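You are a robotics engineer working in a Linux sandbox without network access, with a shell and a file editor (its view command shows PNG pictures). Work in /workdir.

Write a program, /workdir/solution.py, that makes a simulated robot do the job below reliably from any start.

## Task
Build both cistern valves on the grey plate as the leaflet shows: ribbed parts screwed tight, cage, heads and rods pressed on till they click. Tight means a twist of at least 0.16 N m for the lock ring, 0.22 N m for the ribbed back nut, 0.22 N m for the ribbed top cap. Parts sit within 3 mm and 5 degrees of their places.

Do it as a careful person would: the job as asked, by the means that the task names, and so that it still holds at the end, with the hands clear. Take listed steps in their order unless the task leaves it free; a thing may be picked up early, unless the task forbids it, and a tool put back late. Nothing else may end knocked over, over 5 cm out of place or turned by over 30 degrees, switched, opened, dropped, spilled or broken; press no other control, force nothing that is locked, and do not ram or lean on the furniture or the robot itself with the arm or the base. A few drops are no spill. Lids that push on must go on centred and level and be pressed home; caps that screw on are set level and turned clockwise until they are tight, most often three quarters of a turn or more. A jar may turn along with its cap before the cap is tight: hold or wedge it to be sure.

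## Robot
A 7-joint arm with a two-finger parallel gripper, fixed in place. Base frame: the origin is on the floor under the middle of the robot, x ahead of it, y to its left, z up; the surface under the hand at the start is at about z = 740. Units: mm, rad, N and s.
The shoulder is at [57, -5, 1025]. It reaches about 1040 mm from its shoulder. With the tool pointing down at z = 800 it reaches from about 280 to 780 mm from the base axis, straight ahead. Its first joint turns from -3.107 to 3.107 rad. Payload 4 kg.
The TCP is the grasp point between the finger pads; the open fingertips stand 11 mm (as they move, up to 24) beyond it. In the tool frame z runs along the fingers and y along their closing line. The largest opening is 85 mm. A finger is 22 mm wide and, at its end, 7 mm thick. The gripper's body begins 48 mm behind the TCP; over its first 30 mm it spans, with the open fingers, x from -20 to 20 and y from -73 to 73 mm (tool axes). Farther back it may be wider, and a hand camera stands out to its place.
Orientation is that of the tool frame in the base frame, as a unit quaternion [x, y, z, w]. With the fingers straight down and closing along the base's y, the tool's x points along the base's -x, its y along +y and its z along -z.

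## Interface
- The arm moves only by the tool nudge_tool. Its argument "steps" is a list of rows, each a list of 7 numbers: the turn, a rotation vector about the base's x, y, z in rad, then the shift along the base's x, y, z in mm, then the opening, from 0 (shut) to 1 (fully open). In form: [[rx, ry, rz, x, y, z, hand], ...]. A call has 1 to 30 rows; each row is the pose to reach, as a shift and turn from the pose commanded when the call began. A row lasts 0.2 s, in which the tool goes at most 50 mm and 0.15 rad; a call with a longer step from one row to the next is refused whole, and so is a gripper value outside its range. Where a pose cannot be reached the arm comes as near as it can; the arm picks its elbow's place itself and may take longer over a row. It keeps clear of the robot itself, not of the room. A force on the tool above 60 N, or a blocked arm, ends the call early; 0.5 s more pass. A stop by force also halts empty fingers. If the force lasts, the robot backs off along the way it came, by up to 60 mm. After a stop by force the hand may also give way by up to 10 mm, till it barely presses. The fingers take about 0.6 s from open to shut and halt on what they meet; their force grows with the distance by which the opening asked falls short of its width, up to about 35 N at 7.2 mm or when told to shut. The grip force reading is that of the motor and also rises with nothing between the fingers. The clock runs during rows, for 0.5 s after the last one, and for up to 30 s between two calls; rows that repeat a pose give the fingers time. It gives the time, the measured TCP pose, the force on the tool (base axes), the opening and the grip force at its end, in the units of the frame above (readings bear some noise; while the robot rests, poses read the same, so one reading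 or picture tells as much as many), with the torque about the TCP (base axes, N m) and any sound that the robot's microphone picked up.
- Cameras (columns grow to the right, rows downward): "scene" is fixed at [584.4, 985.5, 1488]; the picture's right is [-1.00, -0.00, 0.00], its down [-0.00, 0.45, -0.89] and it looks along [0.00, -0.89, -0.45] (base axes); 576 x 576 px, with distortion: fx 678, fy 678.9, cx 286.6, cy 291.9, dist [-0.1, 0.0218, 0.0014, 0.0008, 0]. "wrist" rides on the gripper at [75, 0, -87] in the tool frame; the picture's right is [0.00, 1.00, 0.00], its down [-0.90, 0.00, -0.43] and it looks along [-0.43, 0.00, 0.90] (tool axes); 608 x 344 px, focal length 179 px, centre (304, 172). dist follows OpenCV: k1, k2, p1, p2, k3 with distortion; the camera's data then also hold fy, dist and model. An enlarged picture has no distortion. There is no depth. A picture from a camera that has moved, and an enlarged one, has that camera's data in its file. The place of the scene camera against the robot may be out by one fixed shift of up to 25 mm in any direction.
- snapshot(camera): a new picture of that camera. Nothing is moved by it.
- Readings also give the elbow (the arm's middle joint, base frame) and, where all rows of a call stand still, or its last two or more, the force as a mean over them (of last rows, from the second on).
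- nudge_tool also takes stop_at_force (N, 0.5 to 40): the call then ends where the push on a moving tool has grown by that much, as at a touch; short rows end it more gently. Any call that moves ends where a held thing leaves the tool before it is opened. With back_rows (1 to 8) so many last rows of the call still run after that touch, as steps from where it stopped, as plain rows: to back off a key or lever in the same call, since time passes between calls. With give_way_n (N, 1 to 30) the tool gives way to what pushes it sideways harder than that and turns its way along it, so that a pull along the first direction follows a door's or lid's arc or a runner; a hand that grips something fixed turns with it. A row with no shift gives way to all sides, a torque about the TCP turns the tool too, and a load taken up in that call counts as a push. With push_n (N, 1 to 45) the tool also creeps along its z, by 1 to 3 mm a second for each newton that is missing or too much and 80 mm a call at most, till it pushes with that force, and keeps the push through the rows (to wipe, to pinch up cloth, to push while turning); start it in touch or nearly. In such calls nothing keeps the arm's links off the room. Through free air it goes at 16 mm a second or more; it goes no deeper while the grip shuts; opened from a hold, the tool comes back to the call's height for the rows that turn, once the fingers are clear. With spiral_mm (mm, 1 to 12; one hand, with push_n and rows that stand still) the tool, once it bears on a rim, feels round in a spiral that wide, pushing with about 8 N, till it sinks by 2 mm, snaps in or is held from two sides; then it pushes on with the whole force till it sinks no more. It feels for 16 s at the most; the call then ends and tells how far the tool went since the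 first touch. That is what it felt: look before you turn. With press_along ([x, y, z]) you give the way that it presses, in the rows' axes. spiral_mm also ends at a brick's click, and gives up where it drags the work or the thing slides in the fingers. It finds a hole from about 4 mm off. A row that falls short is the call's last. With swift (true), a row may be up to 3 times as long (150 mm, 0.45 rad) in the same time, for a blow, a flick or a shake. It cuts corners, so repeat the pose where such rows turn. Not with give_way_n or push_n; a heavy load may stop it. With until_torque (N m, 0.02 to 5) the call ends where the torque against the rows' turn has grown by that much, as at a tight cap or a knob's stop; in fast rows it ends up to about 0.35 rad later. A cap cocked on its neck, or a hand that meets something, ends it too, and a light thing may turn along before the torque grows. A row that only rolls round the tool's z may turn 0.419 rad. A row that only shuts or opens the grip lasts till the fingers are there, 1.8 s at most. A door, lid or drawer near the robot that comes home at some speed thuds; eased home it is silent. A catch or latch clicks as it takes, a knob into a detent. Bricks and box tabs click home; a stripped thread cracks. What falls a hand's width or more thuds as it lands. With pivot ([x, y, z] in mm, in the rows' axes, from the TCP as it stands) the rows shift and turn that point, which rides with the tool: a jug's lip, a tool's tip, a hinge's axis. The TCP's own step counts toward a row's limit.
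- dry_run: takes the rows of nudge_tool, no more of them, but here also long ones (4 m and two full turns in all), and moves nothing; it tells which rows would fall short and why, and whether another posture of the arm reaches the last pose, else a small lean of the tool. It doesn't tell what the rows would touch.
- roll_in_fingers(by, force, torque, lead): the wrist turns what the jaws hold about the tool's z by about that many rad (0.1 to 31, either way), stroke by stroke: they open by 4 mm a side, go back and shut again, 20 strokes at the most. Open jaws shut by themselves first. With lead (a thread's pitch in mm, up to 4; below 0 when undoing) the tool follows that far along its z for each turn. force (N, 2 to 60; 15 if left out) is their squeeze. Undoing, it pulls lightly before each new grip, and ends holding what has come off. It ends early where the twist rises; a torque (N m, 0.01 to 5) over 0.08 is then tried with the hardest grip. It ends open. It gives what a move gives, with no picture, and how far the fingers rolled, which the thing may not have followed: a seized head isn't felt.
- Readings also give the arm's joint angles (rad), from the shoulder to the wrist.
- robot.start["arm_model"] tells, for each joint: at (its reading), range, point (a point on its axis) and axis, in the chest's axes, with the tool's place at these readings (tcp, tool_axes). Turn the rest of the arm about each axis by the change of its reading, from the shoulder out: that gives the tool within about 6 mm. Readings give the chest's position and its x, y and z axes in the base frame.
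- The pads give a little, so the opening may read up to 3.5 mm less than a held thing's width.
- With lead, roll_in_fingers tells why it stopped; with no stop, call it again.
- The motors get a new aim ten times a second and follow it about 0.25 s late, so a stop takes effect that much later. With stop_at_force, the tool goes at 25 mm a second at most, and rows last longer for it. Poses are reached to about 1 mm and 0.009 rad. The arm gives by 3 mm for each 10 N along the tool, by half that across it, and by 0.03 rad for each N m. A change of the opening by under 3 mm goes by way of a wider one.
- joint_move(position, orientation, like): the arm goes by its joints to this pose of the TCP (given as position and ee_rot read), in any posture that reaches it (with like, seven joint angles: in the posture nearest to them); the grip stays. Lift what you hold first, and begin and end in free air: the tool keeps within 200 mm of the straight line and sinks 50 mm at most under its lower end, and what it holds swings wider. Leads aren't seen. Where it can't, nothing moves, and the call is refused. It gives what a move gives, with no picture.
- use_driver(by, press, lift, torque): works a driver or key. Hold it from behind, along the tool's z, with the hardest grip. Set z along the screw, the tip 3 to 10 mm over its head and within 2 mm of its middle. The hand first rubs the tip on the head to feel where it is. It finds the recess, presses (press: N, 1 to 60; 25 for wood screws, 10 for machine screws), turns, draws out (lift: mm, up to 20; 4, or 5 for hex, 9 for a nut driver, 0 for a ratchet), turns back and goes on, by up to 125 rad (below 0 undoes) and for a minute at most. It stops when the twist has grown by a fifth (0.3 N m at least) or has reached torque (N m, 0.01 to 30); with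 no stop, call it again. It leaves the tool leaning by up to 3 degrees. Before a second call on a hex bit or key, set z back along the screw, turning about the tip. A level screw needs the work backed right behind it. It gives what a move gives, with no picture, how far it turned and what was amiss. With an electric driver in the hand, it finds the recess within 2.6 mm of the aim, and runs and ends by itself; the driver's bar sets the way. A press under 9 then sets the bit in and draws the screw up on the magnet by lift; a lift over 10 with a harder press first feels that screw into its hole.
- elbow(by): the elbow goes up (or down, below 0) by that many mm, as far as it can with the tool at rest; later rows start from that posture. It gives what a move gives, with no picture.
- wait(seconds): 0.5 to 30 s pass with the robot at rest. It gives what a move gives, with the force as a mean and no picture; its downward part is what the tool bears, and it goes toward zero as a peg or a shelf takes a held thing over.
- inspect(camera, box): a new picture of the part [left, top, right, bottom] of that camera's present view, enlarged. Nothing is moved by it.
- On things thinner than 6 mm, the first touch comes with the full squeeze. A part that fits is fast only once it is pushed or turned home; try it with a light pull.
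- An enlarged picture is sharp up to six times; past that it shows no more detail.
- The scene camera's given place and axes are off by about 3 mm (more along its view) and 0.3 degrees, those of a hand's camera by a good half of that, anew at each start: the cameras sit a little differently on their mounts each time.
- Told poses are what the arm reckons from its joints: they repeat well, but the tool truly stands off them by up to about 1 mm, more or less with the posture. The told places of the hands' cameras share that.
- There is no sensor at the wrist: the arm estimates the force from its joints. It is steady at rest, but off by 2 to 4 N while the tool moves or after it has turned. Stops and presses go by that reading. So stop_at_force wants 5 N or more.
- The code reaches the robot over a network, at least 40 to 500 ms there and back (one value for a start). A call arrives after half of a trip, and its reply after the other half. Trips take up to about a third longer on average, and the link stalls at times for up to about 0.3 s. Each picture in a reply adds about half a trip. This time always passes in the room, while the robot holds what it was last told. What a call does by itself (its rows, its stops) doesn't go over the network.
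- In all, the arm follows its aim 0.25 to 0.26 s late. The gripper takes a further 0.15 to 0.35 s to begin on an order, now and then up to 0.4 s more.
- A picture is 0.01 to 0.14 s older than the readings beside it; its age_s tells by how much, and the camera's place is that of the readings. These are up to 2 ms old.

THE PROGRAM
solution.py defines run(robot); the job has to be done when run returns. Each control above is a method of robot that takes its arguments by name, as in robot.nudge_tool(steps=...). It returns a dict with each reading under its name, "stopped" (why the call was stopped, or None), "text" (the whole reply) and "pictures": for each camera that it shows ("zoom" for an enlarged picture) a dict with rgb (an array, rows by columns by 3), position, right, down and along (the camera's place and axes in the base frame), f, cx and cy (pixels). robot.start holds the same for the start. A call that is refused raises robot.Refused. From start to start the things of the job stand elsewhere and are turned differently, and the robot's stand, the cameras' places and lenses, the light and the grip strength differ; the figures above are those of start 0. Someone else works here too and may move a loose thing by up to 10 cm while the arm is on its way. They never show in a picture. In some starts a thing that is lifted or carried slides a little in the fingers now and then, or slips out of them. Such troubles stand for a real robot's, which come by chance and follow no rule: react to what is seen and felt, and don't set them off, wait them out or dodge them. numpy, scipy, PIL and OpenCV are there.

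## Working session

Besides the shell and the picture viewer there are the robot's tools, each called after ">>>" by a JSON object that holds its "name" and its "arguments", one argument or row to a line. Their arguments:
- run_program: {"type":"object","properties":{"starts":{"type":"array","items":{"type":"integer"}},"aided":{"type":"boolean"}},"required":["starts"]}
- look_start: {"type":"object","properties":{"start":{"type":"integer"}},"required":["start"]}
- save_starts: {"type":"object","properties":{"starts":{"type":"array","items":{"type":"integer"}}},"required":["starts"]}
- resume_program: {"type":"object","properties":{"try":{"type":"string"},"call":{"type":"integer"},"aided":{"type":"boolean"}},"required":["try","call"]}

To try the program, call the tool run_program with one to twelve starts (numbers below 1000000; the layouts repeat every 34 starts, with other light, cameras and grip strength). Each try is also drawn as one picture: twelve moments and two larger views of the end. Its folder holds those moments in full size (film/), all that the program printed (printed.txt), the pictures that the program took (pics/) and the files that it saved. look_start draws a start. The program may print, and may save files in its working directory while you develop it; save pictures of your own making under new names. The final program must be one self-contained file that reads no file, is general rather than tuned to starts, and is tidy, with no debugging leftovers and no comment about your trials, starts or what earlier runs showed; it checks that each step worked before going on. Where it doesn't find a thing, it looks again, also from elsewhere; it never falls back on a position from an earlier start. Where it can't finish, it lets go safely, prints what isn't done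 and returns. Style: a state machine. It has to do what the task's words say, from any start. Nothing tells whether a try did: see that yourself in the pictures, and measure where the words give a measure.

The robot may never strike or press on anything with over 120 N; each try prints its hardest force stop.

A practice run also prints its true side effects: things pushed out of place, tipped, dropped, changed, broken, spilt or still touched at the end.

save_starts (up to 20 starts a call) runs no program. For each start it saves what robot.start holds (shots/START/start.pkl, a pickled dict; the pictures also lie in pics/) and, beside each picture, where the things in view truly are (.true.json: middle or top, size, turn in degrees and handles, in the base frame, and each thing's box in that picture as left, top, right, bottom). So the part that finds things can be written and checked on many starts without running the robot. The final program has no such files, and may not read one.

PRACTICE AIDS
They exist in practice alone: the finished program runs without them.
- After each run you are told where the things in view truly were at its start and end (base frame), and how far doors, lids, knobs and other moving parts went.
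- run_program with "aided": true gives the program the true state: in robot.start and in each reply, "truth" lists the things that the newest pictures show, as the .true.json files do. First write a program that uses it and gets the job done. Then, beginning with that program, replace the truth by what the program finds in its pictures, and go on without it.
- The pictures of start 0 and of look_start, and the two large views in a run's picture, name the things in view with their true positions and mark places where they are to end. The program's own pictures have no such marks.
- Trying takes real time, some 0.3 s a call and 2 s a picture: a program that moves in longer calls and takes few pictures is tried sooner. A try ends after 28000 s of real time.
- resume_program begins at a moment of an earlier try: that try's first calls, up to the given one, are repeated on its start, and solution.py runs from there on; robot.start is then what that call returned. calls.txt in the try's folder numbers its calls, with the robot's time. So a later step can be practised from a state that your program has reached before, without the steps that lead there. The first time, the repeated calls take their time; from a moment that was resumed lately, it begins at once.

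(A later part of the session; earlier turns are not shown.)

```bash
cd /workdir && cat src/2_vision.py
```

```text
# ---------------------------------------------------------------- pictures

TABLE_COLOUR = np.array([0.331, 0.42, 0.368], np.float32)
HUES = {"red": (0, 14), "orange": (26, 10), "yellow": (48, 11), "green": (138, 20), "blue": (218, 20)}


def ramp(x, zero, one):
    return np.clip((x - zero) / (one - zero), 0, 1)


def table_colour(rgb):
    """The table's colour in a wide picture, where it is the greenest large area."""
    pixels = cv2.blur(rgb, (5, 5))[::3, ::3].reshape(-1, 3).astype(np.float32)
    pixels = pixels[pixels.min(1) > 30]
    tint = np.log(pixels[:, 1:2] / pixels[:, [0, 2]])
    chosen = tint.sum(1) > np.percentile(tint.sum(1), 88)
    for _ in range(4):
        chosen = np.linalg.norm(tint - np.median(tint[chosen], 0), axis=1) < 0.08
    return np.median(pixels[chosen], 0)


class View:
    """A picture of the wrist camera, with the hand's state as it was taken."""

    def __init__(self, picture, tool, opening, table, mount):
        self.rgb, self.f = picture["rgb"], picture["f"]
        self.centre = np.array([picture["cx"], picture["cy"]]) - 0.5
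        self.size = np.array(self.rgb.shape[1::-1])
        axes = np.column_stack([picture[key] for key in ("right", "down", "along")])
        self.told = Pose(np.array(picture["position"], float), turn(turn_vector(axes)))
        self.tool, self.opening, self.table = tool, opening, table
        self.screens, self.earlier = [], self.rgb
        self.remount(mount)

    def remount(self, mount):
        """Corrects the told camera by the mount's error: a shift and a turn in its own axes."""
        self.camera = self.told @ Pose(mount[:3], turn(mount[3:]))
        self.eye = self.camera.p

    def project(self, points):
        v = (points - self.eye) @ self.camera.R
        return v[..., :2] / np.maximum(v[..., 2:], 1) * self.f + self.centre

    def ray(self, pixel):
        return unit(self.camera.R @ np.r_[(pixel - self.centre) / self.f, 1])

    def sample(self, image, points):
        pixels = self.project(points).astype(np.float32)
        values = cv2.remap(image, pixels.reshape(len(points), -1, 2), None, cv2.INTER_LINEAR)
        return values.reshape(points.shape[:-1])

    def scale(self, point):
        """Pixels to the mm at that point."""
        return self.f / max((point - self.eye) @ self.camera.R[:, 2], 20)

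    @cached_property
    def open(self):
        """1 where the hand doesn't block the view."""
        mask = np.ones(self.size[::-1], np.float32)
        for box in hand_boxes(self.opening)[:9]:
            corners = np.stack(np.meshgrid(*(box + [[-0.7], [0.7]]).T), -1).reshape(-1, 3)
            pixels = np.clip(self.project(self.tool.apply(corners)), -2e4, 2e4)
            cv2.fillConvexPoly(mask, cv2.convexHull(pixels.astype(np.int32)), 0)
        return mask

    @cached_property
    def colours(self):
        """For each colour, how much each pixel has it, from 0 to 1."""
        rgb = cv2.GaussianBlur(self.rgb.astype(np.float32) + 1, (0, 0), 0.8) * (TABLE_COLOUR / self.table)
        hue, saturation, value = cv2.split(cv2.cvtColor(rgb, cv2.COLOR_RGB2HSV))
        red, green, blue = cv2.split(np.log(rgb))
        greenish = ramp(green - 0.6 * red - 0.4 * blue, 0.07, 0.12) * ramp(abs(hue - 140), 70, 55)
        table = greenish * ramp(saturation, 0.5, 0.4) * self.open
        value = value / (np.median(value[table > 0.5]) if table.mean() > 0.05 else TABLE_COLOUR[1])
        plain = (1 - greenish) * ramp(saturation, 0.35, 0.25)
        vivid = ramp(saturation, 0.36, 0.5) * ramp(value, 0.2, 0.35)
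        colours = {name: vivid * ramp(abs((hue - mid + 180) % 360 - 180), half + 4, half - 1)
                   for name, (mid, half) in HUES.items()}
        colours["wood"] = ramp(abs(hue - 30), 16, 12) * ramp(saturation, 0.25, 0.35)
        colours["orange"] *= ramp(saturation, 0.55, 0.72)
        colours["table"] = table * ramp(value, 0.15, 0.25)
        colours["black"] = plain * ramp(value, 1.15, 0.6)
        colours["white"] = plain * ramp(value, 0.55, 1.15)
        colours["steel"] = plain * ramp(value, 0.4, 0.65)
        colours["grey"] = np.maximum(colours["steel"], colours["green"] + colours["orange"])
        return {name: mask * self.open for name, mask in colours.items()}

    @cached_property
    def gradient(self):
        image = cv2.GaussianBlur(np.sqrt(self.rgb.astype(np.float32) + 8), (0, 0), 0.9)
        gx, gy = cv2.Scharr(image, -1, 1, 0) / 32, cv2.Scharr(image, -1, 0, 1) / 32
        grain = float(np.median(np.linalg.norm(gx, axis=2))) + 0.01
        return gx / grain, gy / grain

    def edge_maps(self, spread):
        """For each of eight directions, how strong an edge runs that way within so many pixels."""
        gx, gy = self.gradient
        slopes = [np.linalg.norm(gy * np.cos(a) - gx * np.sin(a), axis=2) for a in np.arange(8) * np.pi / 8]
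        near = cv2.getStructuringElement(cv2.MORPH_ELLIPSE, (int(spread) | 1,) * 2)
        strengths = (np.maximum(slopes[i] - 1.5 * slopes[i - 4] - 2, 0) * self.open for i in range(8))
        return np.array([cv2.GaussianBlur(cv2.dilate(s / (s + 3), near), (0, 0), spread / 2) for s in strengths])

    def outline_match(self, edge_maps, shape, pose, shifts):
        """For each of the shifts, how well the shape's edges lie on those of the maps."""
        points, tangents = shape.edges(pose.inverse().apply(self.eye), shape.extent / 5)
        points, middle = pose.apply(points), pose.apply(shape.middle)
        pixels = self.project(points)
        along = self.project(points + 0.1 * tangents @ pose.R.T) - pixels
        directions = np.round(azimuth_of(along.T) * 8 / np.pi).astype(int) % 8
        pixels = pixels + (self.project(middle + shifts) - self.project(middle))[:, None]
        columns, rows = np.clip(pixels + 0.5, 0, self.size - 1).astype(int).transpose(2, 0, 1)
        return edge_maps[directions, rows, columns].mean(1)

    def shows(self, points, shape):
        """Which of the shape's points neither the hand nor one of the other shapes hides."""
        shown = self.sample(self.open, points) > 0.99
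        for screen, pose in self.screens:
            if screen is not shape:
                shown[shown] = ~screen.hides(pose.inverse().apply(points[shown]), pose.inverse().apply(self.eye))
        return shown

    def probe(self, shape, pose, reach):
        """Looks across the shape's edges for edges in the picture, that many mm either way.

        Gives the points, the pixels that each moves across its edge per mm of shift,
        and the offsets and strengths of what was found.
        """
        scale = self.scale(pose.apply(shape.middle))
        points, tangents = shape.edges(pose.inverse().apply(self.eye), max(1.0, 2.5 / scale))
        points, tangents = pose.apply(points), tangents @ pose.R.T
        shown = self.shows(points, shape)
        if shown.sum() < 12:
            return None
        points, tangents = points[shown], tangents[shown]
        pixels = self.project(points)
        along = unit(self.project(points + 0.1 * tangents) - pixels)
        across = np.c_[-along[:, 1], along[:, 0]]
        span = int(reach * scale) + 3
        steps = np.arange(-span, span + 1)
        lines = (pixels[:, None] + across[:, None] * steps[:, None]).astype(np.float32)
        gx, gy, free = (cv2.remap(g, lines, None, cv2.INTER_LINEAR) for g in (*self.gradient, self.open))
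        normal, skew = (np.linalg.norm(gx * d[:, :1, None] + gy * d[:, 1:, None], axis=2)
                        for d in (across, along))
        a, b, c = normal[:, :-2], normal[:, 1:-1], normal[:, 2:]
        peaks = np.maximum(b - 2 * skew[:, 1:-1] - 1, 0) * ((b > a) & (b >= c)) * free[:, 1:-1]
        offsets = steps[1:-1] + np.clip((a - c) / np.minimum(2 * (a + c - 2 * b), -1e-6), -0.5, 0.5)
        slope = np.stack([((self.project(points + 0.01 * e) - pixels) * across).sum(1) * 100
                          for e in np.eye(3)], 1)
        return points, slope, offsets, peaks / (peaks + 3)

    def silhouette(self, shape, pose):
        mask = np.zeros(self.size[::-1], np.uint8)
        for facet in np.clip(16 * self.project(pose.apply(shape.facets)), -3e5, 3e5).astype(np.int32):
            cv2.fillConvexPoly(mask, facet, 1, cv2.LINE_8, 4)
        return mask

    def blank(self, shapes):
        """Leaves these known shapes out of the picture from now on."""
        known = np.max([self.silhouette(*placed) for placed in shapes], 0)
        rest = 1 - cv2.dilate(known, np.ones((5, 5), np.uint8))
        self.colours = {name: mask * rest for name, mask in self.colours.items()}
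        self.open = self.open * rest

    @cached_property
    def change(self):
        """How much each pixel differs from the earlier picture from the same place, from 0 to 1."""
        now, then = (np.log(cv2.GaussianBlur(rgb.astype(np.float32), (0, 0), 1) + 12)
                     for rgb in (self.rgb, self.earlier))
        then += np.median(now - then, (0, 1))
        near = np.ones((5, 5), np.uint8)
        return ramp(np.maximum(now - cv2.dilate(then, near), cv2.erode(then, near) - now).max(2), 0.08, 0.2)


# ---------------------------------------------------------------- fitting shapes

def settle(probes, blurs, stiffness, rest=0.0):
    """The change of parameters that lays the probed edges on those of the pictures.

    A probe is (pixels per parameter, offsets, strengths, pixels per mm). Edges attract
    over each of the blurs (mm) in turn; the stiffness draws the parameters to rest.
    """
    x = np.zeros(len(stiffness))
    for blur in np.repeat(blurs, 4):
        matrix, vector = np.diag(stiffness), stiffness * rest
        for slope, offsets, strengths, scale in probes:
            miss = (offsets - (slope @ x)[:, None]) / max(blur * scale, 0.8)
            weights = strengths * np.exp(-0.5 * miss ** 2)
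            matrix = matrix + (slope.T * weights.sum(1)) @ slope
            vector = vector + slope.T @ (weights * offsets).sum(1)
        x = np.linalg.solve(matrix, vector)
    return x


SLIDE = np.eye(6)[:2]
SHIFT = np.eye(6)[:3]
SPIN = np.eye(6)[[0, 1, 5]]
FREE = np.eye(6)


def fit_shape(views, shape, pose, freedom=SLIDE, reaches=(5, 2.5, 1)):
    """Moves the pose onto the pictures' edges; freedom lists the allowed shifts and turns."""
    for reach in reaches:
        middle, probes = pose.apply(shape.middle), []
        for view in views:
            if found := view.probe(shape, pose, reach):
                points, slope, offsets, strengths = found
                slope = np.c_[slope, np.cross(points - middle, slope) / shape.extent] @ freedom.T
                probes.append((slope, offsets, strengths, view.scale(middle)))
        step = settle(probes, [reach / 2, reach / 4], np.full(len(freedom), 0.5)) @ freedom
        pose = pose.turned(step[3:] / shape.extent, middle).shifted(step[:3])
    return pose


def edge_support(view, shape, pose, blur=0.3):
    """The share of the shape's edges that the picture bears out. Near ones count most."""
    found = view.probe(shape, pose, 2 * blur)
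    if found is None:
        return 0.0
    _, slope, offsets, strengths = found
    miss = offsets / max(blur * view.scale(pose.p), 1.0)
    return float(np.average((strengths * np.exp(-0.5 * miss ** 2)).max(1), weights=(slope ** 2).sum(1)))


def colour_support(view, part, pose):
    """The share of the part's visible skin that has its colour in the picture."""
    shape = part.shape
    points, corners = shape.facets[:, [0, 3]].mean(1), view.project(pose.apply(shape.facets))
    a, b = corners[:, 2] - corners[:, 0], corners[:, 3] - corners[:, 1]
    shown = view.shows(pose.apply(points), shape) & ~shape.hides(points, pose.inverse().apply(view.eye))
    areas = abs(a[:, 0] * b[:, 1] - a[:, 1] * b[:, 0]) * shown
    return areas @ view.sample(view.colours[part.colour], pose.apply(points)) / (areas.sum() + 1)


def likeness(views, part, pose):
    """How well the pictures show that part there, by colour and by edges: 0 to about 1."""
    scores = []
    for view in views:
        if view.shows(pose.apply(part.shape.points), part.shape).mean() < 0.6:
            continue
        inside = view.silhouette(part.shape, pose)
        band = 2 * int(3 * view.scale(pose.p) + 1) + 1
        around = cv2.dilate(inside, np.ones((band, band), np.uint8)) - inside
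        colour = view.colours[part.colour]
        within, outside = (cv2.mean(colour, m)[0] / (cv2.mean(view.open, m)[0] + 1e-3)
                           for m in (inside, around))
        match = max(min(within / part.coloured, 1) - 0.7 * outside, 0)
        scores.append(np.sqrt(match * edge_support(view, part.shape, pose)))
    return float(np.sum(scores) / (len(scores) + 0.1))


# ---------------------------------------------------------------- the table from above

class Plan:
    """A grid over the reachable part of the table, filled in from several views."""
    CELL = 3.0

    def __init__(self, views):
        self.views = views
        x, y = np.meshgrid(np.arange(-330, 1200, self.CELL), np.arange(-1140, 1140, self.CELL))
        self.points = np.stack([x, y, TABLE + 0 * x], -1)
        bare = np.max([view.sample(view.colours["table"], self.points) for view in views], 0) > 0.6
        labels, _ = ndimage.label(ndimage.binary_opening(bare, iterations=2))
        sizes = np.bincount(labels.ravel(), minlength=2)
        bare = (labels > 0) & (sizes[labels] > 0.1 * sizes[1:].max())
        top = np.zeros(x.shape, np.uint8)
        if bare.any():
            cv2.fillConvexPoly(top, cv2.convexHull(cv2.findNonZero(bare.astype(np.uint8))), 1)
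        left, low, width, depth = cv2.boundingRect(top)
        window = np.s_[max(low - 8, 0):low + depth + 8, max(left - 8, 0):left + width + 8]
        self.points, self.bare, self.top = self.points[window], bare[window], top[window] > 0

    def depth(self, mask):
        """How far inside the mask each cell lies; below 0 outside."""
        inside, outside = (cv2.distanceTransform(m.astype(np.uint8), cv2.DIST_L2, 5) for m in (mask, ~mask))
        return np.clip(inside - outside, -300, 300) * self.CELL

    def lookup(self, grid, points):
        cells = np.round((points[..., :2] - self.points[0, 0, :2]) / self.CELL).astype(int)
        return grid[np.clip(cells[..., 1], 0, grid.shape[0] - 1), np.clip(cells[..., 0], 0, grid.shape[1] - 1)]

    def share(self, colour, height, new=False):
        """The share of the views that show this colour at this height, or that newly show it."""
        total, count = 0, 0.15
        for view in self.views:
            pixels = view.project(self.points + height * UP).astype(np.float32)
            layer = view.colours[colour] * (view.change if new else 1)
            total = total + cv2.remap(layer, pixels, None, cv2.INTER_LINEAR)
            count = count + cv2.remap(view.open, pixels, None, cv2.INTER_LINEAR)
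        return total / count

    def spots(self, part, allowed, count):
        """The places whose colour best suits the part standing there."""
        corners, tall = part.shape.corners, part.shape.height > 30
        reach = np.hypot(*np.mgrid[-16:17, -16:17]) * self.CELL
        bore = 0 if tall else corners[:, 0].min()
        score = 0
        for height in np.linspace(0.25, 0.95, 2 + tall) * part.shape.height:
            off = abs(corners[:, 1] - height)
            radius = corners[off <= off.min() + 3, 0].max()
            body = (reach <= radius) & (reach >= bore)
            halo = (reach > radius + 4) & (reach < radius + 14) | (reach < bore - 4)
            kernel = body / body.sum() - 0.9 * halo / halo.sum()
            score = score + cv2.filter2D(self.share(part.colour, height) ** 2, -1, kernel)
        return self.peaks(score * allowed, count)

    def peaks(self, score, count):
        peaks = np.argwhere((score == ndimage.maximum_filter(score, 11)) & (score > 0.02))
        peaks = peaks[np.argsort(-score[tuple(peaks.T)])][:count]
        return self.points[tuple(peaks.T)]

    def candidates(self, part, allowed):
        """(likeness, pose) for the places where the part may stand."""
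        for spot in self.spots(part, allowed, 4 if part.colour in HUES else 10):
            pose = fit_shape(self.views, part.shape, Pose(spot), reaches=(9, 4))
            pose = face_sockets(self.views, part, pose)
            yield likeness(self.views, part, pose), pose

    def patches(self, part, floor, likely, count):
        """The middles of the largest patches of the part's colour, however it may lie. New ones count most."""
        height = floor[..., None] + min(part.shape.radius, part.shape.height / 2)
        score = self.share(part.colour, height, True) ** 2 + 0.25 * likely * self.share(part.colour, height) ** 2
        score = 4 * ndimage.gaussian_filter(score, 0.7 * part.shape.extent / self.CELL)
        spots = self.peaks(score * (np.linalg.norm((self.points - SHOULDER)[..., :2], axis=-1) < REACH), count)
        return spots + self.lookup(height, spots) * UP

    def rectangle(self, inside, outside, half):
        """The middle and direction of a rectangle of that half size that parts these two layers, or None."""
        cells = np.dstack(np.meshgrid(*[np.arange(-46, 47) * self.CELL] * 2))
        best, found = 0.45, None
        for angle in np.arange(0, np.pi, 0.035):
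            out = (abs(cells @ turn(angle * UP)[:2, :2]) - half).max(2)
            body, halo = out < 0, (out > 3) & (out < 15)
            score = (cv2.filter2D(inside.astype(np.float32), -1, body / body.sum())
                     * cv2.filter2D(outside.astype(np.float32), -1, halo / halo.sum()))
            if score.max() > best:
                best, found = score.max(), (self.points.reshape(-1, 3)[score.argmax()], angle)
        log("rectangle", half, best, found)
        return found

    def plate(self):
        """The plate's pose, with its x from the flush valve to the fill valve."""
        found = self.rectangle((self.top & ~self.bare) * self.share("steel", 8), self.bare, PLATE_HALF)
        if found is None:
            return None
        middle, angle = found
        seat, ends = Part("seat", "white", SEAT, "flush"), []
        for way in (angle, angle + np.pi):
            pose = fit_shape(self.views, SEAT, Pose(middle - VALVE_SPACING / 2 * heading(way)), reaches=(12, 8, 4))
            ends.append((likeness(self.views, seat, pose), way))
        return Pose(middle, turn(max(ends)[1] * UP))

    def rack(self):
        """The wooden rack as a block, if it is in view."""
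        wood = self.top * self.share("wood", RACK_HEIGHT) ** 2
        found = self.rectangle(wood, 1 - wood, RACK_HALF)
        return found and block(found[0], RACK_HEIGHT, 2, RACK_HALF, found[1])


def face_sockets(views, part, pose):
    """Turns the rod head about its axis so that its x points to the orange socket."""
    if part.name != "rod head":
        return pose
    angles = np.arange(0, 2 * np.pi, 0.05)
    spread = np.array([5.5 * heading(a) + z * UP for a in np.arange(8) * np.pi / 4 for z in (30, 35)])
    ways = SOCKET_OFFSET * np.array([heading(a) for a in angles])[:, None]
    score = sum(view.sample(view.colours[colour], pose.apply(side * ways + spread)).sum(1)
                for view in views for colour, side in (("orange", 1), ("green", -1)))
    score = ndimage.gaussian_filter1d(score, 2, mode="wrap")
    return Pose(pose.p, pose.R @ turn(angles[score.argmax()] * UP))


def tumbled_poses(views, part, spot):
    """(likeness, pose) for each attitude in which the part may lie near the spot."""
    shape, grain = part.shape, max(part.shape.extent / 12, 2.2)
    skin = shape.facets[::len(shape.facets) // 40 | 1].mean(1)
    shifts = np.array(list(product(*[np.arange(-9, 10) * grain] * 2, (0, PLATE_HEIGHT, RACK_HEIGHT))))
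    edge_maps = [view.edge_maps(grain * view.scale(spot)) for view in views]

    def best_shift(R):
        pose = Pose(at_height(spot - R @ shape.middle, -(shape.points @ R[2]).min()), R)
        scores = sum(view.sample(view.colours[part.colour], shifts[:, None] + pose.apply(skin)).mean(1)
                     * view.outline_match(maps, shape, pose, shifts) for view, maps in zip(views, edge_maps))
        return scores.max(), pose.shifted(shifts[scores.argmax()])

    rests = np.unique(shape.falls)
    propped = [lean for lean in np.arange(1, 10) * np.pi / 10 if abs(rests - lean).min() > 0.15]
    for lean in [*rests, *propped]:
        ways = np.linspace(0, 2 * np.pi, 1 + int(31 * np.sin(lean)), endpoint=False)
        guesses = sorted((best_shift(attitude(way, lean)) for way in ways), key=lambda guess: -guess[0])
        for _, pose in guesses[:1 if lean in propped else 3]:
            pose = fit_shape(views, shape, face_sockets(views, part, pose), FREE, (3 * grain, 2 * grain, 3, 1.5))
            yield likeness(views, part, pose), pose


def held_pose(view, part, guess):
    """The pose of a held part, which may have slid or, if it is tall, swung between the pads."""
    shape, freedom = part.shape, FREE[[0, 1, 2, 5]] if part.name == "rod head" else SHIFT
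    if shape.height > 49:
        freedom = np.vstack([freedom, np.r_[0, 0, 0, view.tool.R[:, 1]]])
    fits = []
    for drop in np.arange(-5, 26, 2.5):
        pose = fit_shape([view], shape, guess.shifted(-drop * UP), SLIDE, (4, 2))
        pose = fit_shape([view], shape, pose, freedom, (3, 2, 1, 1))
        trust = 0.88 + 0.12 * np.exp(-np.linalg.norm(pose.p - guess.p) / 4)
        fits.append((trust * edge_support(view, shape, pose), pose))
    return max(fits, key=lambda fit: fit[0])[1]


def seated_pose(views, part, place, highest):
    """(support, pose) of a part on its guide, at its place or hanging up to so far above it."""
    support, pose = 0.0, place
    for lift in np.arange(0, highest, 3):
        fit = fit_shape(views, part.shape, face_sockets(views, part, place.shifted(lift * UP)), SHIFT, (3, 2, 1))
        score = np.mean([edge_support(view, part.shape, fit) * colour_support(view, part, fit) for view in views])
        if score > support and fit.p[2] > place.p[2] - 2.5 and apart(fit.p, place.p) < 4:
            support, pose = score, fit
    if pose.p[2] < place.p[2] + 2.5:
        pose = fit_shape(views, part.shape, pose.shifted((place.p - pose.p) * UP), SPIN, (2, 1))
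        pose.p[2] = place.p[2]
    return support, pose


def calibrate(sightings, places):
    """Finds the camera mount's error and the true places of the fixed shapes together.

    A sighting is (view, shape, index into places).
    """
    mount, places = np.zeros(6), np.array(places)
    stiffness = np.r_[[8.0] * 3, [4e6] * 3, [0.1] * (2 * len(places))]
    for reach in (8, 6, 4, 3, 2, 1, 1):
        probes = []
        for view, shape, index in sightings:
            view.remount(mount)
            if found := view.probe(shape, Pose(places[index]), reach):
                points, slope, offsets, strengths = found
                full = np.zeros((len(points), len(stiffness)))
                full[:, :3] = -slope @ view.camera.R
                full[:, 3:6] = -np.cross(points - view.eye, slope) @ view.camera.R
                full[:, 6 + 2 * index:8 + 2 * index] = slope[:, :2]
                probes.append((full, offsets, strengths, view.scale(places[index] + shape.middle)))
        step = settle(probes, [reach / 2, reach / 4], stiffness, np.r_[-mount, np.zeros(2 * len(places))])
        mount += step[:6]
        places[:, :2] += step[6:].reshape(-1, 2)
    return mount, places
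```

```bash
cd /workdir && cat src/3_arm.py src/4_bench.py; cat dev/shim.py dev/e20.py
```

```text
# ---------------------------------------------------------------- the arm

UPPER_ARM, FOREARM, HAND_LENGTH = 420.8, 314.3, 309.5


class Trouble(Exception):
    """The job can't go on."""


class Hindered(Trouble):
    """The arm could not get to a pose."""


def posture(pose):
    """The joint angles that reach the pose with the elbow up."""
    wrist = pose.p - HAND_LENGTH * pose.R[:, 2] - SHOULDER
    bend = np.arccos(np.clip((wrist @ wrist - UPPER_ARM ** 2 - FOREARM ** 2) / (2 * UPPER_ARM * FOREARM), -1, 1))
    lean = (np.arctan2(np.hypot(*wrist[:2]), wrist[2])
            - np.arctan2(FOREARM * np.sin(bend), UPPER_ARM + FOREARM * np.cos(bend)))
    m = tool_axes(azimuth_of(wrist), np.pi - lean - bend).T @ pose.R
    return np.array([azimuth_of(wrist), lean, 0.0, bend, -np.arctan2(-m[1, 2], -m[0, 2]),
                     np.arccos(np.clip(m[2, 2], -1, 1)), -np.arctan2(-m[2, 1], m[2, 0])])


def tool_at(joints):
    pose = Pose(SHOULDER)
    signs = (1, 1, -1, 1, -1, 1, -1)
    lengths = (0, UPPER_ARM, 0, FOREARM, 0, HAND_LENGTH, 0)
    for i, (angle, sign, length) in enumerate(zip(joints, signs, lengths)):
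        R = pose.R @ turn(sign * angle * (ACROSS if i % 2 else UP))
        pose = Pose(pose.p + length * R[:, 2], R)
    return Pose(pose.p, pose.R @ turn(np.pi * UP))


def strain(pose):
    """0 for a pose that is easy to reach, rising toward the joints' ends; inf beyond them."""
    q = posture(pose)
    room = np.array([q[3] - 0.25, 2.45 - q[3], 2.3 - abs(q[4]), q[5] - 0.1, 1.97 - q[5], 2.9 - abs(q[6])])
    return np.inf if room.min() < 0 else float((np.maximum(1 - room / 0.4, 0) ** 2).sum())


def between(a, b, share):
    return Pose(a.p + share * (b.p - a.p), turn(share * turn_vector(b.R @ a.R.T)) @ a.R)


def line(a, b, step, swing=0.13):
    """The poses on the way from a to b, at most that many mm and rad apart."""
    rows = int(max(np.linalg.norm(b.p - a.p) / step, np.linalg.norm(turn_vector(b.R @ a.R.T)) / swing)) + 1
    return [between(a, b, (i + 1) / rows) for i in range(rows)]


def within_reach(pose):
    """The pose, moved toward the robot or away from it as far as is needed to reach it."""
    for _ in range(120):
        azimuth, _, _, bend = posture(pose)[:4]
        if 0.25 < bend < 2.46:
            break
        pose = pose.shifted(np.copysign(2, bend - 1) * heading(azimuth))
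    return pose


def way_down(pose):
    """The way to drive the arm so that it pushes straight down, since it spreads under load."""
    lean, out = posture(pose)[1], heading(bearing(pose.p))
    shoulder = SHOULDER - pose.p
    levers = np.array([shoulder, shoulder + UPPER_ARM * (np.sin(lean) * out + np.cos(lean) * UP)])
    level, upright = levers @ out, levers @ UP
    return unit(out * (level @ upright) / (level @ level) - UP)


class Arm:
    """The robot's calls, in terms of poses. Keeps the commanded pose as its aim."""

    def __init__(self, robot):
        self.robot = robot
        self.mount = np.zeros(6)
        self.clicks = 0
        self.table = table_colour(robot.snapshot(camera="wrist")["pictures"]["wrist"]["rgb"])
        self.wait(0.5)
        self.aim, self.order = self.pose, min(self.opening, FULL_OPENING)

    def listen(self, reply):
        """Counts the joints that have snapped home and not popped open again."""
        sounds = str(reply.get("heard"))
        self.clicks += sounds.count("snap") - sounds.count("pop")
        return reply

    def read(self, reply):
        self.listen(reply)
        self.stopped = reply["stopped"] or ""
        self.pose = Pose(np.array(reply["position"], float), Rotation.from_quat(reply["ee_rot"]).as_matrix())
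        self.joints = np.array(reply["joint angles"], float)
        self.opening = reply["grip_width"]
        self.twist = reply["ft_torque"][2]

    def wait(self, seconds):
        self.read(self.robot.wait(seconds=seconds))

    def mean_twist(self):
        readings = [self.twist]
        for _ in range(3):
            self.wait(0.5)
            readings.append(self.twist)
        return float(np.mean(readings))

    def jump(self, pose, splits=2):
        """Goes by the joints, which also puts the elbow back up. Too wide a swing is made in stages."""
        try:
            self.read(self.robot.joint_move(position=pose.p.tolist(), like=posture(pose).tolist(),
                                            orientation=Rotation.from_matrix(pose.R).as_quat().tolist()))
        except self.robot.Refused as refusal:
            if not splits:
                raise Hindered("the arm finds no way") from refusal
            halfway = tool_at((posture(self.aim) + posture(pose)) / 2)
            return self.jump(halfway, splits - 1) and self.jump(pose, splits - 1)
        self.aim = self.pose if self.stopped else pose
        return not self.stopped

    def follow(self, poses, **options):
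        """One row for each pose. False if the arm was stopped on the way."""
        for first in range(0, len(poses), 30):
            batch = poses[first:first + 30]
            rows = [[*turn_vector(pose.R @ self.aim.R.T).tolist(), *(pose.p - self.aim.p).tolist(),
                     float(self.order / FULL_OPENING)] for pose in batch]
            self.read(self.robot.nudge_tool(steps=rows, **options))
            if "row's line" in self.stopped:
                way = [pose for a, b in zip([self.aim] + batch, batch) for pose in line(a, b, 0.3)]
                self.aim = min(way, key=lambda pose: np.linalg.norm(pose.p - self.pose.p))
            else:
                self.aim = self.pose if self.stopped else batch[-1]
            if self.stopped:
                return False
        return True

    def move(self, pose, step=25.0, **options):
        """Goes straight to the pose, by that many mm a row."""
        return self.follow(line(self.aim, pose, step) + [pose], **options)

    def rise(self, by, step=15.0, **options):
        return self.move(self.aim.shifted(by * UP), step, **options)

    def swing(self, angle, about, step, drop=0.0, **options):
        """Turns about the upright through that point, by that many rad a row, and sinks by the drop."""
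        shares = np.linspace(0, 1, int(abs(angle) / step) + 2)[1:]
        poses = [self.aim.turned(share * angle * UP, about).shifted(-share * drop * UP) for share in shares]
        return self.follow(poses + poses[-1:], **options)

    def grip(self, opening, rows=1):
        """Sets the opening, over more than one row to do it gently."""
        openings = np.linspace(self.order, min(opening, FULL_OPENING), rows + 1)[1:]
        self.order = float(openings[-1])
        self.read(self.robot.nudge_tool(steps=[[0.0] * 6 + [float(o / FULL_OPENING)] for o in openings]))
        if self.stopped:
            self.aim = self.pose

    def push(self, poses, force, way):
        """Follows the poses while it keeps up a push. The aim leaves out the creep that this takes."""
        return self.follow(poses, push_n=force, press_along=way.tolist())

    def ease(self, poses, way):
        """Lets a push die away along the poses, and puts the aim right."""
        self.push(poses, 1, way)
        self.aim = self.aim.shifted((self.pose.p - self.aim.p) @ way * way)

    def picture(self, box):
        reply = self.listen(self.robot.inspect(camera="wrist", box=[int(v) for v in box]))
        return View(reply["pictures"]["zoom"], self.pose, self.opening, self.table, self.mount)

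    def look_at(self, points, margin):
        """An enlarged picture that takes in the points and a margin round them."""
        v = (self.pose @ CAMERA).inverse().apply(points.reshape(-1, 3))
        depth = np.maximum(v[:, 2:], 20)
        low, high = ((v[:, :2] - margin) / depth).min(0), ((v[:, :2] + margin) / depth).max(0)
        half = PICTURE / 2 * np.clip((FOCAL * (high - low) / PICTURE).max(), 1 / 5, 1)
        centre = np.clip(PICTURE / 2 + FOCAL * (low + high) / 2, half, PICTURE - half)
        return self.picture([*(centre - half), *(centre + half)])


# ---------------------------------------------------------------- the bench

TURNS = np.arange(-20, 21) * 0.14


class Bench:
    """What is known of the things on the table, and the holds that they leave room for."""

    def __init__(self):
        self.parts = valve_set()
        self.plan = self.plate = self.rack = self.leaflets = self.free = None
        self.axis = {}
        self.missed = []        # tool poses that have failed

    def __getitem__(self, name):
        return next(part for part in self.parts if part.name == name)

    @property
    def loose(self):
        return [part for part in self.parts if not part.fitted]

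    def take_in(self, plan):
        """Finds the plate, the rack and the leaflets on the plan."""
        self.plan, self.plate = plan, plan.plate()
        if self.plate is None:
            return False
        for valve, side in (("flush", -1), ("fill", 1)):
            self.axis[valve] = self.plate.apply(side * VALVE_SPACING / 2 * heading(0))
        self.rack = plan.rack()
        fixed = gaps(self.furniture(), plan.points)[0].min(-1)
        covered = plan.top & ~plan.bare & (fixed > 12)
        leaflets = covered & (plan.depth(plan.depth(covered) > 42) > -75)
        self.leaflets = -plan.depth(leaflets)
        self.free = (plan.depth(covered) < 42) & (plan.depth(plan.top) > -6)
        return True

    def furniture(self):
        plate = block(self.plate.p, PLATE_HEIGHT, 1, PLATE_HALF, azimuth_of(self.plate.R[:, 0]))
        return [plate] + [self.rack] * (self.rack is not None)

    def floor(self, points, margin=3):
        """The height over the table of what things would lie on there."""
        return ((gaps(self.furniture(), points)[0] < margin) * (np.array(self.furniture())[:, 2] - TABLE)).max(-1)

    def find_standing(self, plan):
        """Gives each loose part the best of the places that no better match has taken."""
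        allowed = self.plan.lookup(self.free, plan.points) & (self.floor(plan.points) == 0)
        offers = [(score, part, pose) for part in self.loose for score, pose in plan.candidates(part, allowed)]
        offers += [(likeness(plan.views, part, part.pose) + 0.1, part, part.pose) for part in self.loose if part.pose]
        found = {}
        for score, part, pose in sorted(offers, key=lambda offer: -offer[0]):
            taken = any(apart(pose.p, other_pose.p) < part.shape.radius + other.shape.radius - 4
                        for other, other_pose in found.items())
            if score > 0.3 and part not in found and not taken:
                found[part] = pose
                log("found", part.name, pose.p, score, err(part, pose))
        for part in self.loose:
            part.pose = found.get(part)

    def find_tumbled(self, views, part, spot):
        """(likeness, pose) of the part near the spot, in an attitude that doesn't sink it into what it lies on."""

        def merit(fit):
            points = fit[1].apply(part.shape.points)
            return fit[0] - 0.25 * ramp((TABLE + self.floor(points, -5) - points[:, 2]).max(), 2, 6)

        score, pose = max(tumbled_poses(views, part, spot), key=merit)
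        middle = pose.apply(part.shape.middle)
        if part.reversible and pose.R[:, 2] @ (2 * UP - heading(bearing(middle))) < 0:
            pose = pose.turned(np.pi * pose.R[:, 0], middle)
        foot = at_height(middle, self.floor(middle))
        if pose.lean < 0.08 and abs(pose.p[2] - foot[2]) < 4:
            pose = Pose(foot, turn(azimuth_of(pose.R[:, 0]) * UP))
        return score, pose

    def suspects(self, plan, part):
        """The spots at which the part may be, the likeliest first."""
        floor = self.floor(plan.points)
        likely = self.plan.lookup(self.free & (self.leaflets > 0), plan.points) & ((floor == 0) | (part.colour in HUES))
        spots = [part.middle] if part.pose else []
        for spot in plan.patches(part, floor, likely, 4):
            if all(apart(spot, other) > part.shape.extent for other in spots):
                spots.append(spot)
        return spots

    def shapes(self, without=()):
        shapes = [(SEAT, Pose(self.axis["flush"])), (STEM, Pose(self.axis["fill"]))]
        return shapes + [(part.shape, part.pose) for part in self.parts if part.pose and part not in without]

    def blocks(self, without=()):
        return np.array(self.furniture() + [b for placed in self.shapes(without) for b in shape_blocks(*placed)])

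    def room(self, points, blocks):
        """The least distance from the points to the leaflets and to each block near them."""
        middle = (points.min(0) + points.max(0)) / 2
        near = gaps(blocks, middle)[0] < np.hypot(*np.ptp(points, axis=0)[:2]) / 2 + 20
        near &= blocks[:, 2] > points[:, 2].min() - 20
        height = points[:, 2] - TABLE
        leaflets = np.maximum(self.plan.lookup(self.leaflets, points) + 0.2 * np.minimum(height, 150),
                              height - LEAFLET_HEIGHT).min()
        if not near.any():
            return np.array([leaflets])
        beside, above = gaps(blocks[near], points[points[:, 2] <= blocks[near, 2].max() + 20])
        return np.r_[leaflets, np.maximum(beside, above).min(0)]

    def crowding(self, pose, opening, blocks):
        """A cost for how near the hand comes to things, or to a pose that has failed: inf if it would touch."""
        hand = hand_points(round(opening))
        points = pose.apply(hand)
        if (points[:, 2] + 0.06 * np.minimum(hand[:, 2], 0)).min() < TABLE + 0.7:
            return np.inf
        room = self.room(points, blocks)
        doubt = sum(15 * np.exp(2.5 * (np.trace(pose.R.T @ miss.R) - 3))
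                    for miss in self.missed if apart(pose.p, miss.p) < 30)
        return np.inf if room.min() < 0.7 else doubt + 0.1 * (np.maximum(14 - room, 0) ** 2).sum()

    def clear_over(self, pose):
        """The pose, raised till the open hand is well clear of everything, and within reach."""
        blocks, hand = self.blocks(), hand_points(round(FULL_OPENING))
        while self.room(within_reach(pose).apply(hand), blocks).min() < 18:
            pose = pose.shifted(10 * UP)
        return within_reach(pose)

    def place_of(self, part):
        """Where the part belongs. Its x points from the flush valve to the fill valve."""
        foot = self.axis[part.valve]
        if part.guide:
            side = {"orange": 1, "green": -1}.get(part.colour, 0)
            foot = self[part.guide].pose.apply(side * SOCKET_OFFSET * heading(0))
        return Pose(at_height(foot, part.home), self.plate.R)

    def lowest(self, part, held):
        """How low the foot of the held part can go before its guide nears the palm."""
        points = held.inverse().apply(hand_points(round(part.width)))
        over = np.hypot(*points[:, :2].T) < part.shape.corners[:, 0].min() + 2
        palm = points[over & (points[:, 2] > part.shape.height + 15), 2].min(initial=np.inf)
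        return max(part.home + part.travel, part.entry + 5 - palm)

    def placing(self, part, held, ignored=()):
< truncated lines 318-321 >
...hypot(*(blocks[:, :2] - place.p[:2]).T) > 5]
        offers = []
        for yaw in np.arange(45) * 2 * np.pi / 45:
            pose = low.turned(yaw * UP, low.p)
            tool = pose @ held.inverse()
            high = tool.shifted(at_height(low.p, part.entry + 40) - low.p)
            cost = 4 * strain(tool) + strain(high) + 0.3 * abs(posture(high)[6])
            offers.append((cost + 8 * (part.name == "rod head" and yaw > 0), pose))
        return cheapest(offers, lambda pose: self.crowding(pose @ held.inverse(), part.width + 12, blocks))

    def best_grasp(self, offers, width, blocks, outlook=lambda pose: 0.0):
        """The cheapest of the (cost, tool pose) offers, with the arm's ease and the hand's room counted in."""

        def opening(pose):
            return min((self.crowding(pose, width + spare, blocks) + 0.2 * (16 - spare), width + spare)
                       for spare in (16, 9, 5))

        def surcharge(pose):
            lifted = pose.shifted(max(TABLE + 160 - pose.p[2], 60) * UP)
            cost = 4 * strain(pose) + strain(lifted) + 0.3 * abs(posture(pose)[6])
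            if cost < np.inf:
                cost += opening(pose)[0]
            return cost + outlook(pose) if cost < np.inf else cost

        slants = ((cost + 4 * (np.pi + 1 - pose.lean) ** 2, pose) for cost, pose in offers)
        total, best = cheapest(slants, surcharge)
        log("hold", total, best and (opening(best), np.pi - best.lean, posture(best)))
        return Grasp(best, width, opening(best)[1]) if total < np.inf else None

    def picking(self, part, ignored=()):
        """A grasp on the loose part from which it can be fitted now or, failing that, set down upright."""
        upright = part.pose.lean < 0.5
        if abs(part.pose.R[2, 2]) > 0.87:
            ways = azimuth_of(heading(bearing(part.pose.p)) @ part.pose.R) + np.arange(45) * 2 * np.pi / 45
        else:
            ways = azimuth_of(part.pose.R[2]) + np.add.outer([0, np.pi], np.arange(-4, 5) * 0.12).ravel()
        blocks, outlooks, due = self.blocks([part, *ignored]), {}, part is self.loose[0]

        def outlook(pose):
            held = pose.inverse() @ part.pose
            key = tuple(held.R[:, 0 if part.name == "rod head" else 2:].round(2).ravel())
            if key not in outlooks:
                outlooks[key] = self.placing(part, held, ignored)[0] if due else 0.0
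            return outlooks[key]

        tilts = np.arange(-3, 9) / 10 if upright else np.arange(-16, 17) / 10
        holds = [(tilt, part.pose @ hold(part.width, part.tips, way, tilt)) for tilt in tilts for way in ways]
        offers = [(3 * tilt ** 2 + 2 * (tilt != 0), pose) for tilt, pose in holds]
        if part.pose.lean < 1.9 and (grasp := self.best_grasp(offers, part.width, blocks, outlook)):
            return replace(grasp, fitting=due)

        for width, height in part.girths or [(part.width, (part.tips + part.shape.height) / 2)]:
            pinch, offers = part.pose.apply(height * UP), []
            for way, tilt in product(ways[::2], np.arange(-62, 63) / 20):
                R = part.pose.R @ tool_axes(way, tilt)
                for depth in (11, 7, 4, 2) * bool(R[2, 2] < -0.4):
                    pose = Pose(pinch - R @ [-np.clip(20 * R[2, 0], -6, 6), 0, tip_reach(width) - depth], R)
                    offers.append((30 * abs(tilt) + (14 + width * np.sin(tilt) ** 2) / depth, pose))
            if grasp := self.best_grasp(offers, width, blocks):
                return replace(grasp, fitting=False)
        return None

    def in_the_way(self, part):
        """A loose neighbour that can be taken away and would then leave room for a grasp on the part."""
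        others = [other for other in self.loose if other.pose and other is not part]
        others.sort(key=lambda other: apart(other.middle, part.middle))
        return next((other for other in others[:3] if self.picking(part, [other]) and self.picking(other)), None)

    def open_ground(self, blocks):
        """How far each cell of the plan is from the blocks, the leaflets and the table's edge."""
        distances = [gaps([b], self.plan.points)[0][..., 0] for b in blocks]
        return np.min([self.leaflets, self.plan.depth(self.plan.top), *distances], 0)

    def shoving(self, part):
        """The tool's first and last pose for pushing a part into the open, or nearer, with shut fingers."""
        blocks, points = self.blocks([part]), part.pose.apply(part.shape.points)
        ground, offers = self.open_ground(blocks), []
        middle = at_height(part.middle, points[:, 2].min() - TABLE)
        for way in np.arange(24) * np.pi / 12:
            behind = ((middle - points) @ heading(way)).max() + 16
            for length in (25, 45, 65):
                track = self.plan.lookup(ground, points + np.linspace(15, length, 4)[:, None, None] * heading(way))
                stretch = max(apart(middle + length * heading(way), SHOULDER) - 600, 0)
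                cost = 0.1 * length + stretch + max(60 - track[-1].min(), 0) + 60 * (track.min() < 0)
                for azimuth, tilt, aside in product(way + np.arange(4) * np.pi / 2, (0, 0.3, 0.6, 0.9), (0, 8, -8)):
                    first = hold(0, 2.5, azimuth, tilt).shifted(middle + turn(way * UP) @ [-behind, aside, 0])
                    last = first.shifted((length + 5) * heading(way))
                    offers.append((cost + 20 * tilt + abs(aside), (first, last)))
        return cheapest(offers, lambda ends: sum(strain(pose) + 0.3 * self.crowding(pose, 0, blocks)
                                                 for pose in [ends[0]] + line(*ends, 30)))[1]

    def resting(self, part, held, width):
        """The grasp in which to set the held part down on bare table, so that it rests as upright as can be."""
        plan, blocks = self.plan, self.blocks([part])
        room = self.open_ground(blocks)
        stretch = abs(np.linalg.norm((plan.points - SHOULDER)[..., :2], axis=-1) - 520)
        spots = plan.peaks((np.minimum(room, 140) - 0.2 * stretch) * (room > 50) * (stretch < 190), 5)
        level, offers = np.arctan2(held.R[0, 2], -held.R[2, 2]), []
        for lean in range(0, int(np.degrees(abs(level))) + 4, 3):
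            rest = part.shape.falls[min(lean + 5, 180)]
            cost = 30 * rest + 40 * abs(np.radians(lean) - rest)
            tilt = level - np.copysign(np.radians(lean), level)
            for (rank, spot), angle in product(enumerate(spots), TURNS[::2] if abs(tilt) < 1.7 else []):
                R = tool_axes(bearing(spot) + angle, tilt)
                points = held.apply(part.shape.points) @ R.T
                tool = Pose(spot - np.r_[points.mean(0)[:2], points[:, 2].min()], R)
                offers += [(cost + 0.5 * gap + 0.3 * rank, tool.shifted(gap * UP)) for gap in (0.5, 8)]
        return self.best_grasp(offers, width, blocks)

    def gripping(self, part, width, tips):
        """A grasp on a part that sits on its valve, from straight above if there is room."""
        foot = part.pose.p
        offers = [(50 * (tilt != 0), hold(width, tips, bearing(foot) + way, tilt).shifted(foot))
                  for tilt in np.arange(-12, 13) / 10 for way in TURNS[::2]]
        if grasp := self.best_grasp(offers, width, self.blocks([part])):
            return grasp
        raise Trouble(f"there is no room to take hold of the {part.name}")

    def nut_arc(self, nut, tilt):
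        """The longest clockwise sweep of azimuths round the stem that a tilted hand has room for."""
        foot, blocks = self.place_of(nut).p, self.blocks()
        blocks = blocks[np.hypot(*(blocks[:, :2] - foot[:2]).T) > 5]
        for margin in (14, 9, 4):
            arcs = [[]]
            for azimuth in bearing(foot) - TURNS[2:-2]:
                pose = hold(nut.width, nut.tips, azimuth, tilt).shifted(foot)
                clear = (strain(pose) < 0.8 and posture(pose)[5] > 0.24 and strain(pose.shifted(30 * UP)) < np.inf
                         and self.room(pose.apply(hand_points(58)), blocks).min() > margin)
                arcs.append(arcs[-1] + [azimuth] if clear else [])
            arc = max(arcs, key=len)
            if len(arc) > 8:
                break
        spare = max(len(arc) - 17, 0) // 2
        return arc[spare:spare + 17]




# ======== DEV SHIM
import pickle, time, os, sys, traceback, gzip, base64
np.set_printoptions(suppress=True, precision=2, linewidth=250, legacy='1.25')
_log=open('log.txt','w'); _n=[0]; _truth={}; _t0=time.time(); _job=[None]
def log(*a):
    print(_n[0],*[('%.2f'%x if isinstance(x,float) else x) for x in a],file=_log,flush=True)
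_known=('stopped','text','time_s','position','ee_rot','force','ft_torque','grip_width','grasp_force','joint angles','elbow','chest position','chest axes','pictures','truth','mean force',"joints allow a turn about the tool's z of",'taken','stops so far')
class Spy:
    def __init__(s,r): s.r=r; s.start=r.start; s.Refused=r.Refused
    def __getattr__(s,name):
        f=getattr(s.r,name)
        def g(**kw):
            try: r=f(**kw)
            except Exception as e:
                log('  !REFUSED',name,e,{k:v for k,v in kw.items() if k!='steps'}); raise
            _n[0]+=1
            for t in r.get('truth') or []: _truth[t['name']]=dict(t,n=_n[0])
            o={k:v for k,v in kw.items() if k not in('steps','position','orientation','like','camera','press_along')}
            if 'steps' in kw: o['n']=len(kw['steps']); o['last']=np.round(kw['steps'][-1],2).tolist()
            if 'position' in r: log('  >',name[:5],o,r['position'],'F',r.get('mean force',r['force']),'T',r['ft_torque'],'w',r['grip_width'],r['grasp_force'],'q3,6,7',[round(r['joint angles'][i],2) for i in (2,5,6)],'t',r['time_s'],r['stopped'] or '',{k:v for k,v in r.items() if k not in _known and not k.startswith('stopped in')} or '')
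            elif r.get('heard'): log('  > picture heard',r['heard'])
            return r
        return g
def err(part,pose):
    t=_truth.get(part.name)
    if not t: return ''
    return 'TRUE d %s foot %.0f yaw %.0f tilt %s%s'%(np.round(pose.apply(part.shape.middle)-t['centre'],1) if pose else t['centre'],t['foot_top_z'][0]-740,t['yaw'],t['tilt'],'' if t['n']>=_n[0]-4 else ' (old)')
def dump(view,name,pose,tag):
    pic=dict(rgb=cv2.imencode('.png',view.rgb[...,::-1])[1].tobytes(),f=view.f,cx=view.centre[0]+.5,cy=view.centre[1]+.5,position=view.told.p,right=view.told.R[:,0],down=view.told.R[:,1],along=view.told.R[:,2])
    j=_job[0]; P=lambda x: x and (x.p,x.R)
    with open('views.pkl','ab') as f: pickle.dump(dict(n=_n[0],pic=pic,tool=P(view.tool),opening=view.opening,table=view.table,name=name,pose=P(pose),tag=tag,truth=dict(_truth),held=P(j.held),axis=j.bench.axis,parts={p.name:(P(p.pose),p.fitted) for p in j.bench.parts}),f)
_k=[0]
def show(view,part,pose,tag,*notes):
    im=view.rgb.copy(); _k[0]+=1
    if pose:
        P=pose.apply(part.shape.edges(pose.inverse().apply(view.eye),3)[0]); P=P[view.shows(P,part.shape)]
        for u in view.project(P): cv2.circle(im,tuple(np.round(np.clip(u,-9999,9999)*16).astype(int).tolist()),10,(255,0,255),-1,cv2.LINE_AA,4)
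    cv2.putText(im,f'{_n[0]} {tag}',(130,16),0,.5,(255,255,0))
    cv2.imwrite(f'v{_n[0]:04d}_{_k[0]%10}_{tag}.jpg',im[:,112:-112,::-1])
    dump(view,part.name,pose,tag); log(tag,part.name,*notes,err(part,pose))
def peek(j,tag):
    if not _truth: return
    p=j.part; pose=j.arm.pose@j.held if j.held else p.pose
    view=j.look(pose.apply(p.shape.points),12) if pose and tag!='parked' else j.arm.picture((0,0,608,344))
    o={'lock ring':'valve cage','ribbed top cap':'inlet head'}.get(p.name)
    show(view,p,pose,tag,*(['REL',(_truth[p.name]['yaw']-_truth[o]['yaw'])%360,'base',_truth[o]['yaw'],_truth[o]['foot_top_z'][0]-740] if o else []))
def enter(j,state):
    log('==',state.name,j.part and j.part.name,j.tries(state),'clicks',j.arm.clicks,'real %.0f'%(time.time()-_t0))
    if j.bench.plate is None: return
    if state.name not in('CHOOSE','SEARCH','RECOVER','APPROACH','SET_DOWN','CHECK','ALIGN','CLICK','WIND_NUT','RUN_DOWN','TIGHTEN_RING','TIGHTEN_CAP','LINE_UP','PRESS_AGAIN','PARK'): return
    b=j.bench; pl=b.plan; P=lambda x: x and (x.p,x.R)
    if not os.path.exists('plan.gz'):
        with gzip.open('plan.gz','wb') as f: pickle.dump((pl.points[:1,:1],pl.bare,pl.top,b.leaflets.astype(np.int16),b.free),f)
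    st=dict(n=_n[0],state=state.name,part=j.part and j.part.name,held=P(j.held),grasp=j.grasp and (P(j.grasp.pose),j.grasp.width,j.grasp.opening),parts=[(P(p.pose),p.fitted) for p in b.parts],plate=P(b.plate),rack=b.rack,axis=b.axis,
            mount=j.arm.mount,table=j.arm.table,aim=P(j.arm.aim),order=j.arm.order,clicks=j.arm.clicks)
    with open('states.pkl','ab') as f: pickle.dump(st,f)
def load_state(j,blob):
    st,plan=pickle.loads(gzip.decompress(base64.b64decode(blob))); b=j.bench
    P=lambda x: x and Pose(*x)
    for p,(pose,fitted) in zip(b.parts,st['parts']): p.pose,p.fitted=P(pose),fitted
    b.plate,b.rack,b.axis=P(st['plate']),st['rack'],st['axis']
    b.plan=Plan.__new__(Plan); b.plan.points,b.plan.bare,b.plan.top,b.leaflets,b.free=plan; b.plan.views=[]; o=b.plan.points[0,0]; yy,xx=np.mgrid[:b.free.shape[0],:b.free.shape[1]]; b.plan.points=o+3.0*np.stack([xx,yy,0*xx],-1)
    j.arm.mount,j.arm.table,j.arm.aim,j.arm.order,j.arm.clicks=st['mount'],st['table'],P(st['aim']),st['order'],st['clicks']
    j.part,j.held,j.grasp=st['part'] and b[st['part']],P(st['held']),st['grasp'] and len(st['grasp'])==3 and Grasp(P(st['grasp'][0]),*st['grasp'][1:])
    _n[0]+=st['n']; return State[st['state']]
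STATE=None
_run,_Jrun=run,Job.run
def _jrun(j):
    _job[0]=j; state=load_state(j,STATE) if STATE else State.SURVEY
    _Jrun(j,setup(j,state) or state)
def setup(j,state): pass
Job.run=_jrun
def run(robot):
    try: _run(Spy(robot))
    except Exception: log(traceback.format_exc()); print(traceback.format_exc()[-600:])
    log('END real %.0f'%(time.time()-_t0))

# ---- practice only: lets go of parts on the way, to exercise the recovery
_rng=np.random.default_rng(); _carry=Job.carry; P_DROP=0.5
def _carry2(j):
    arm,part=j.arm,j.part
    if j.tries(State.CARRY)==1 and _rng.random()<{'rubber washer':.1,'weight ring':.2,'blue float':.3,'yellow float':.3}.get(part.name,P_DROP):
        way=unit((j.bench.axis[part.valve]-arm.aim.p)*[1,1,0]); up=_rng.uniform(40,110); tilt=_rng.uniform(0.1,0.4) if part.shape.height>36.5 else _rng.uniform(.3,.9); far=_rng.uniform(10,60)
        log('INJECT',part.name,up,tilt,far)
        top=within_reach(arm.aim.shifted(up*UP)); arm.move(top,20)
        end=top.turned(tilt*top.R[:,1]*_rng.choice([-1,1]),top.p).shifted(far*way)
        body=np.vstack([hand_points(round(part.width+10)),j.held.apply(part.shape.points)])
        if strain(end)<np.inf and j.bench.room(end.apply(body),j.bench.blocks([part])).min()>8: arm.move(end)
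        arm.grip(part.width+12); arm.wait(.5); arm.grip(0); j.check_grip()
    return _carry(j)
Job.carry=_carry2
```

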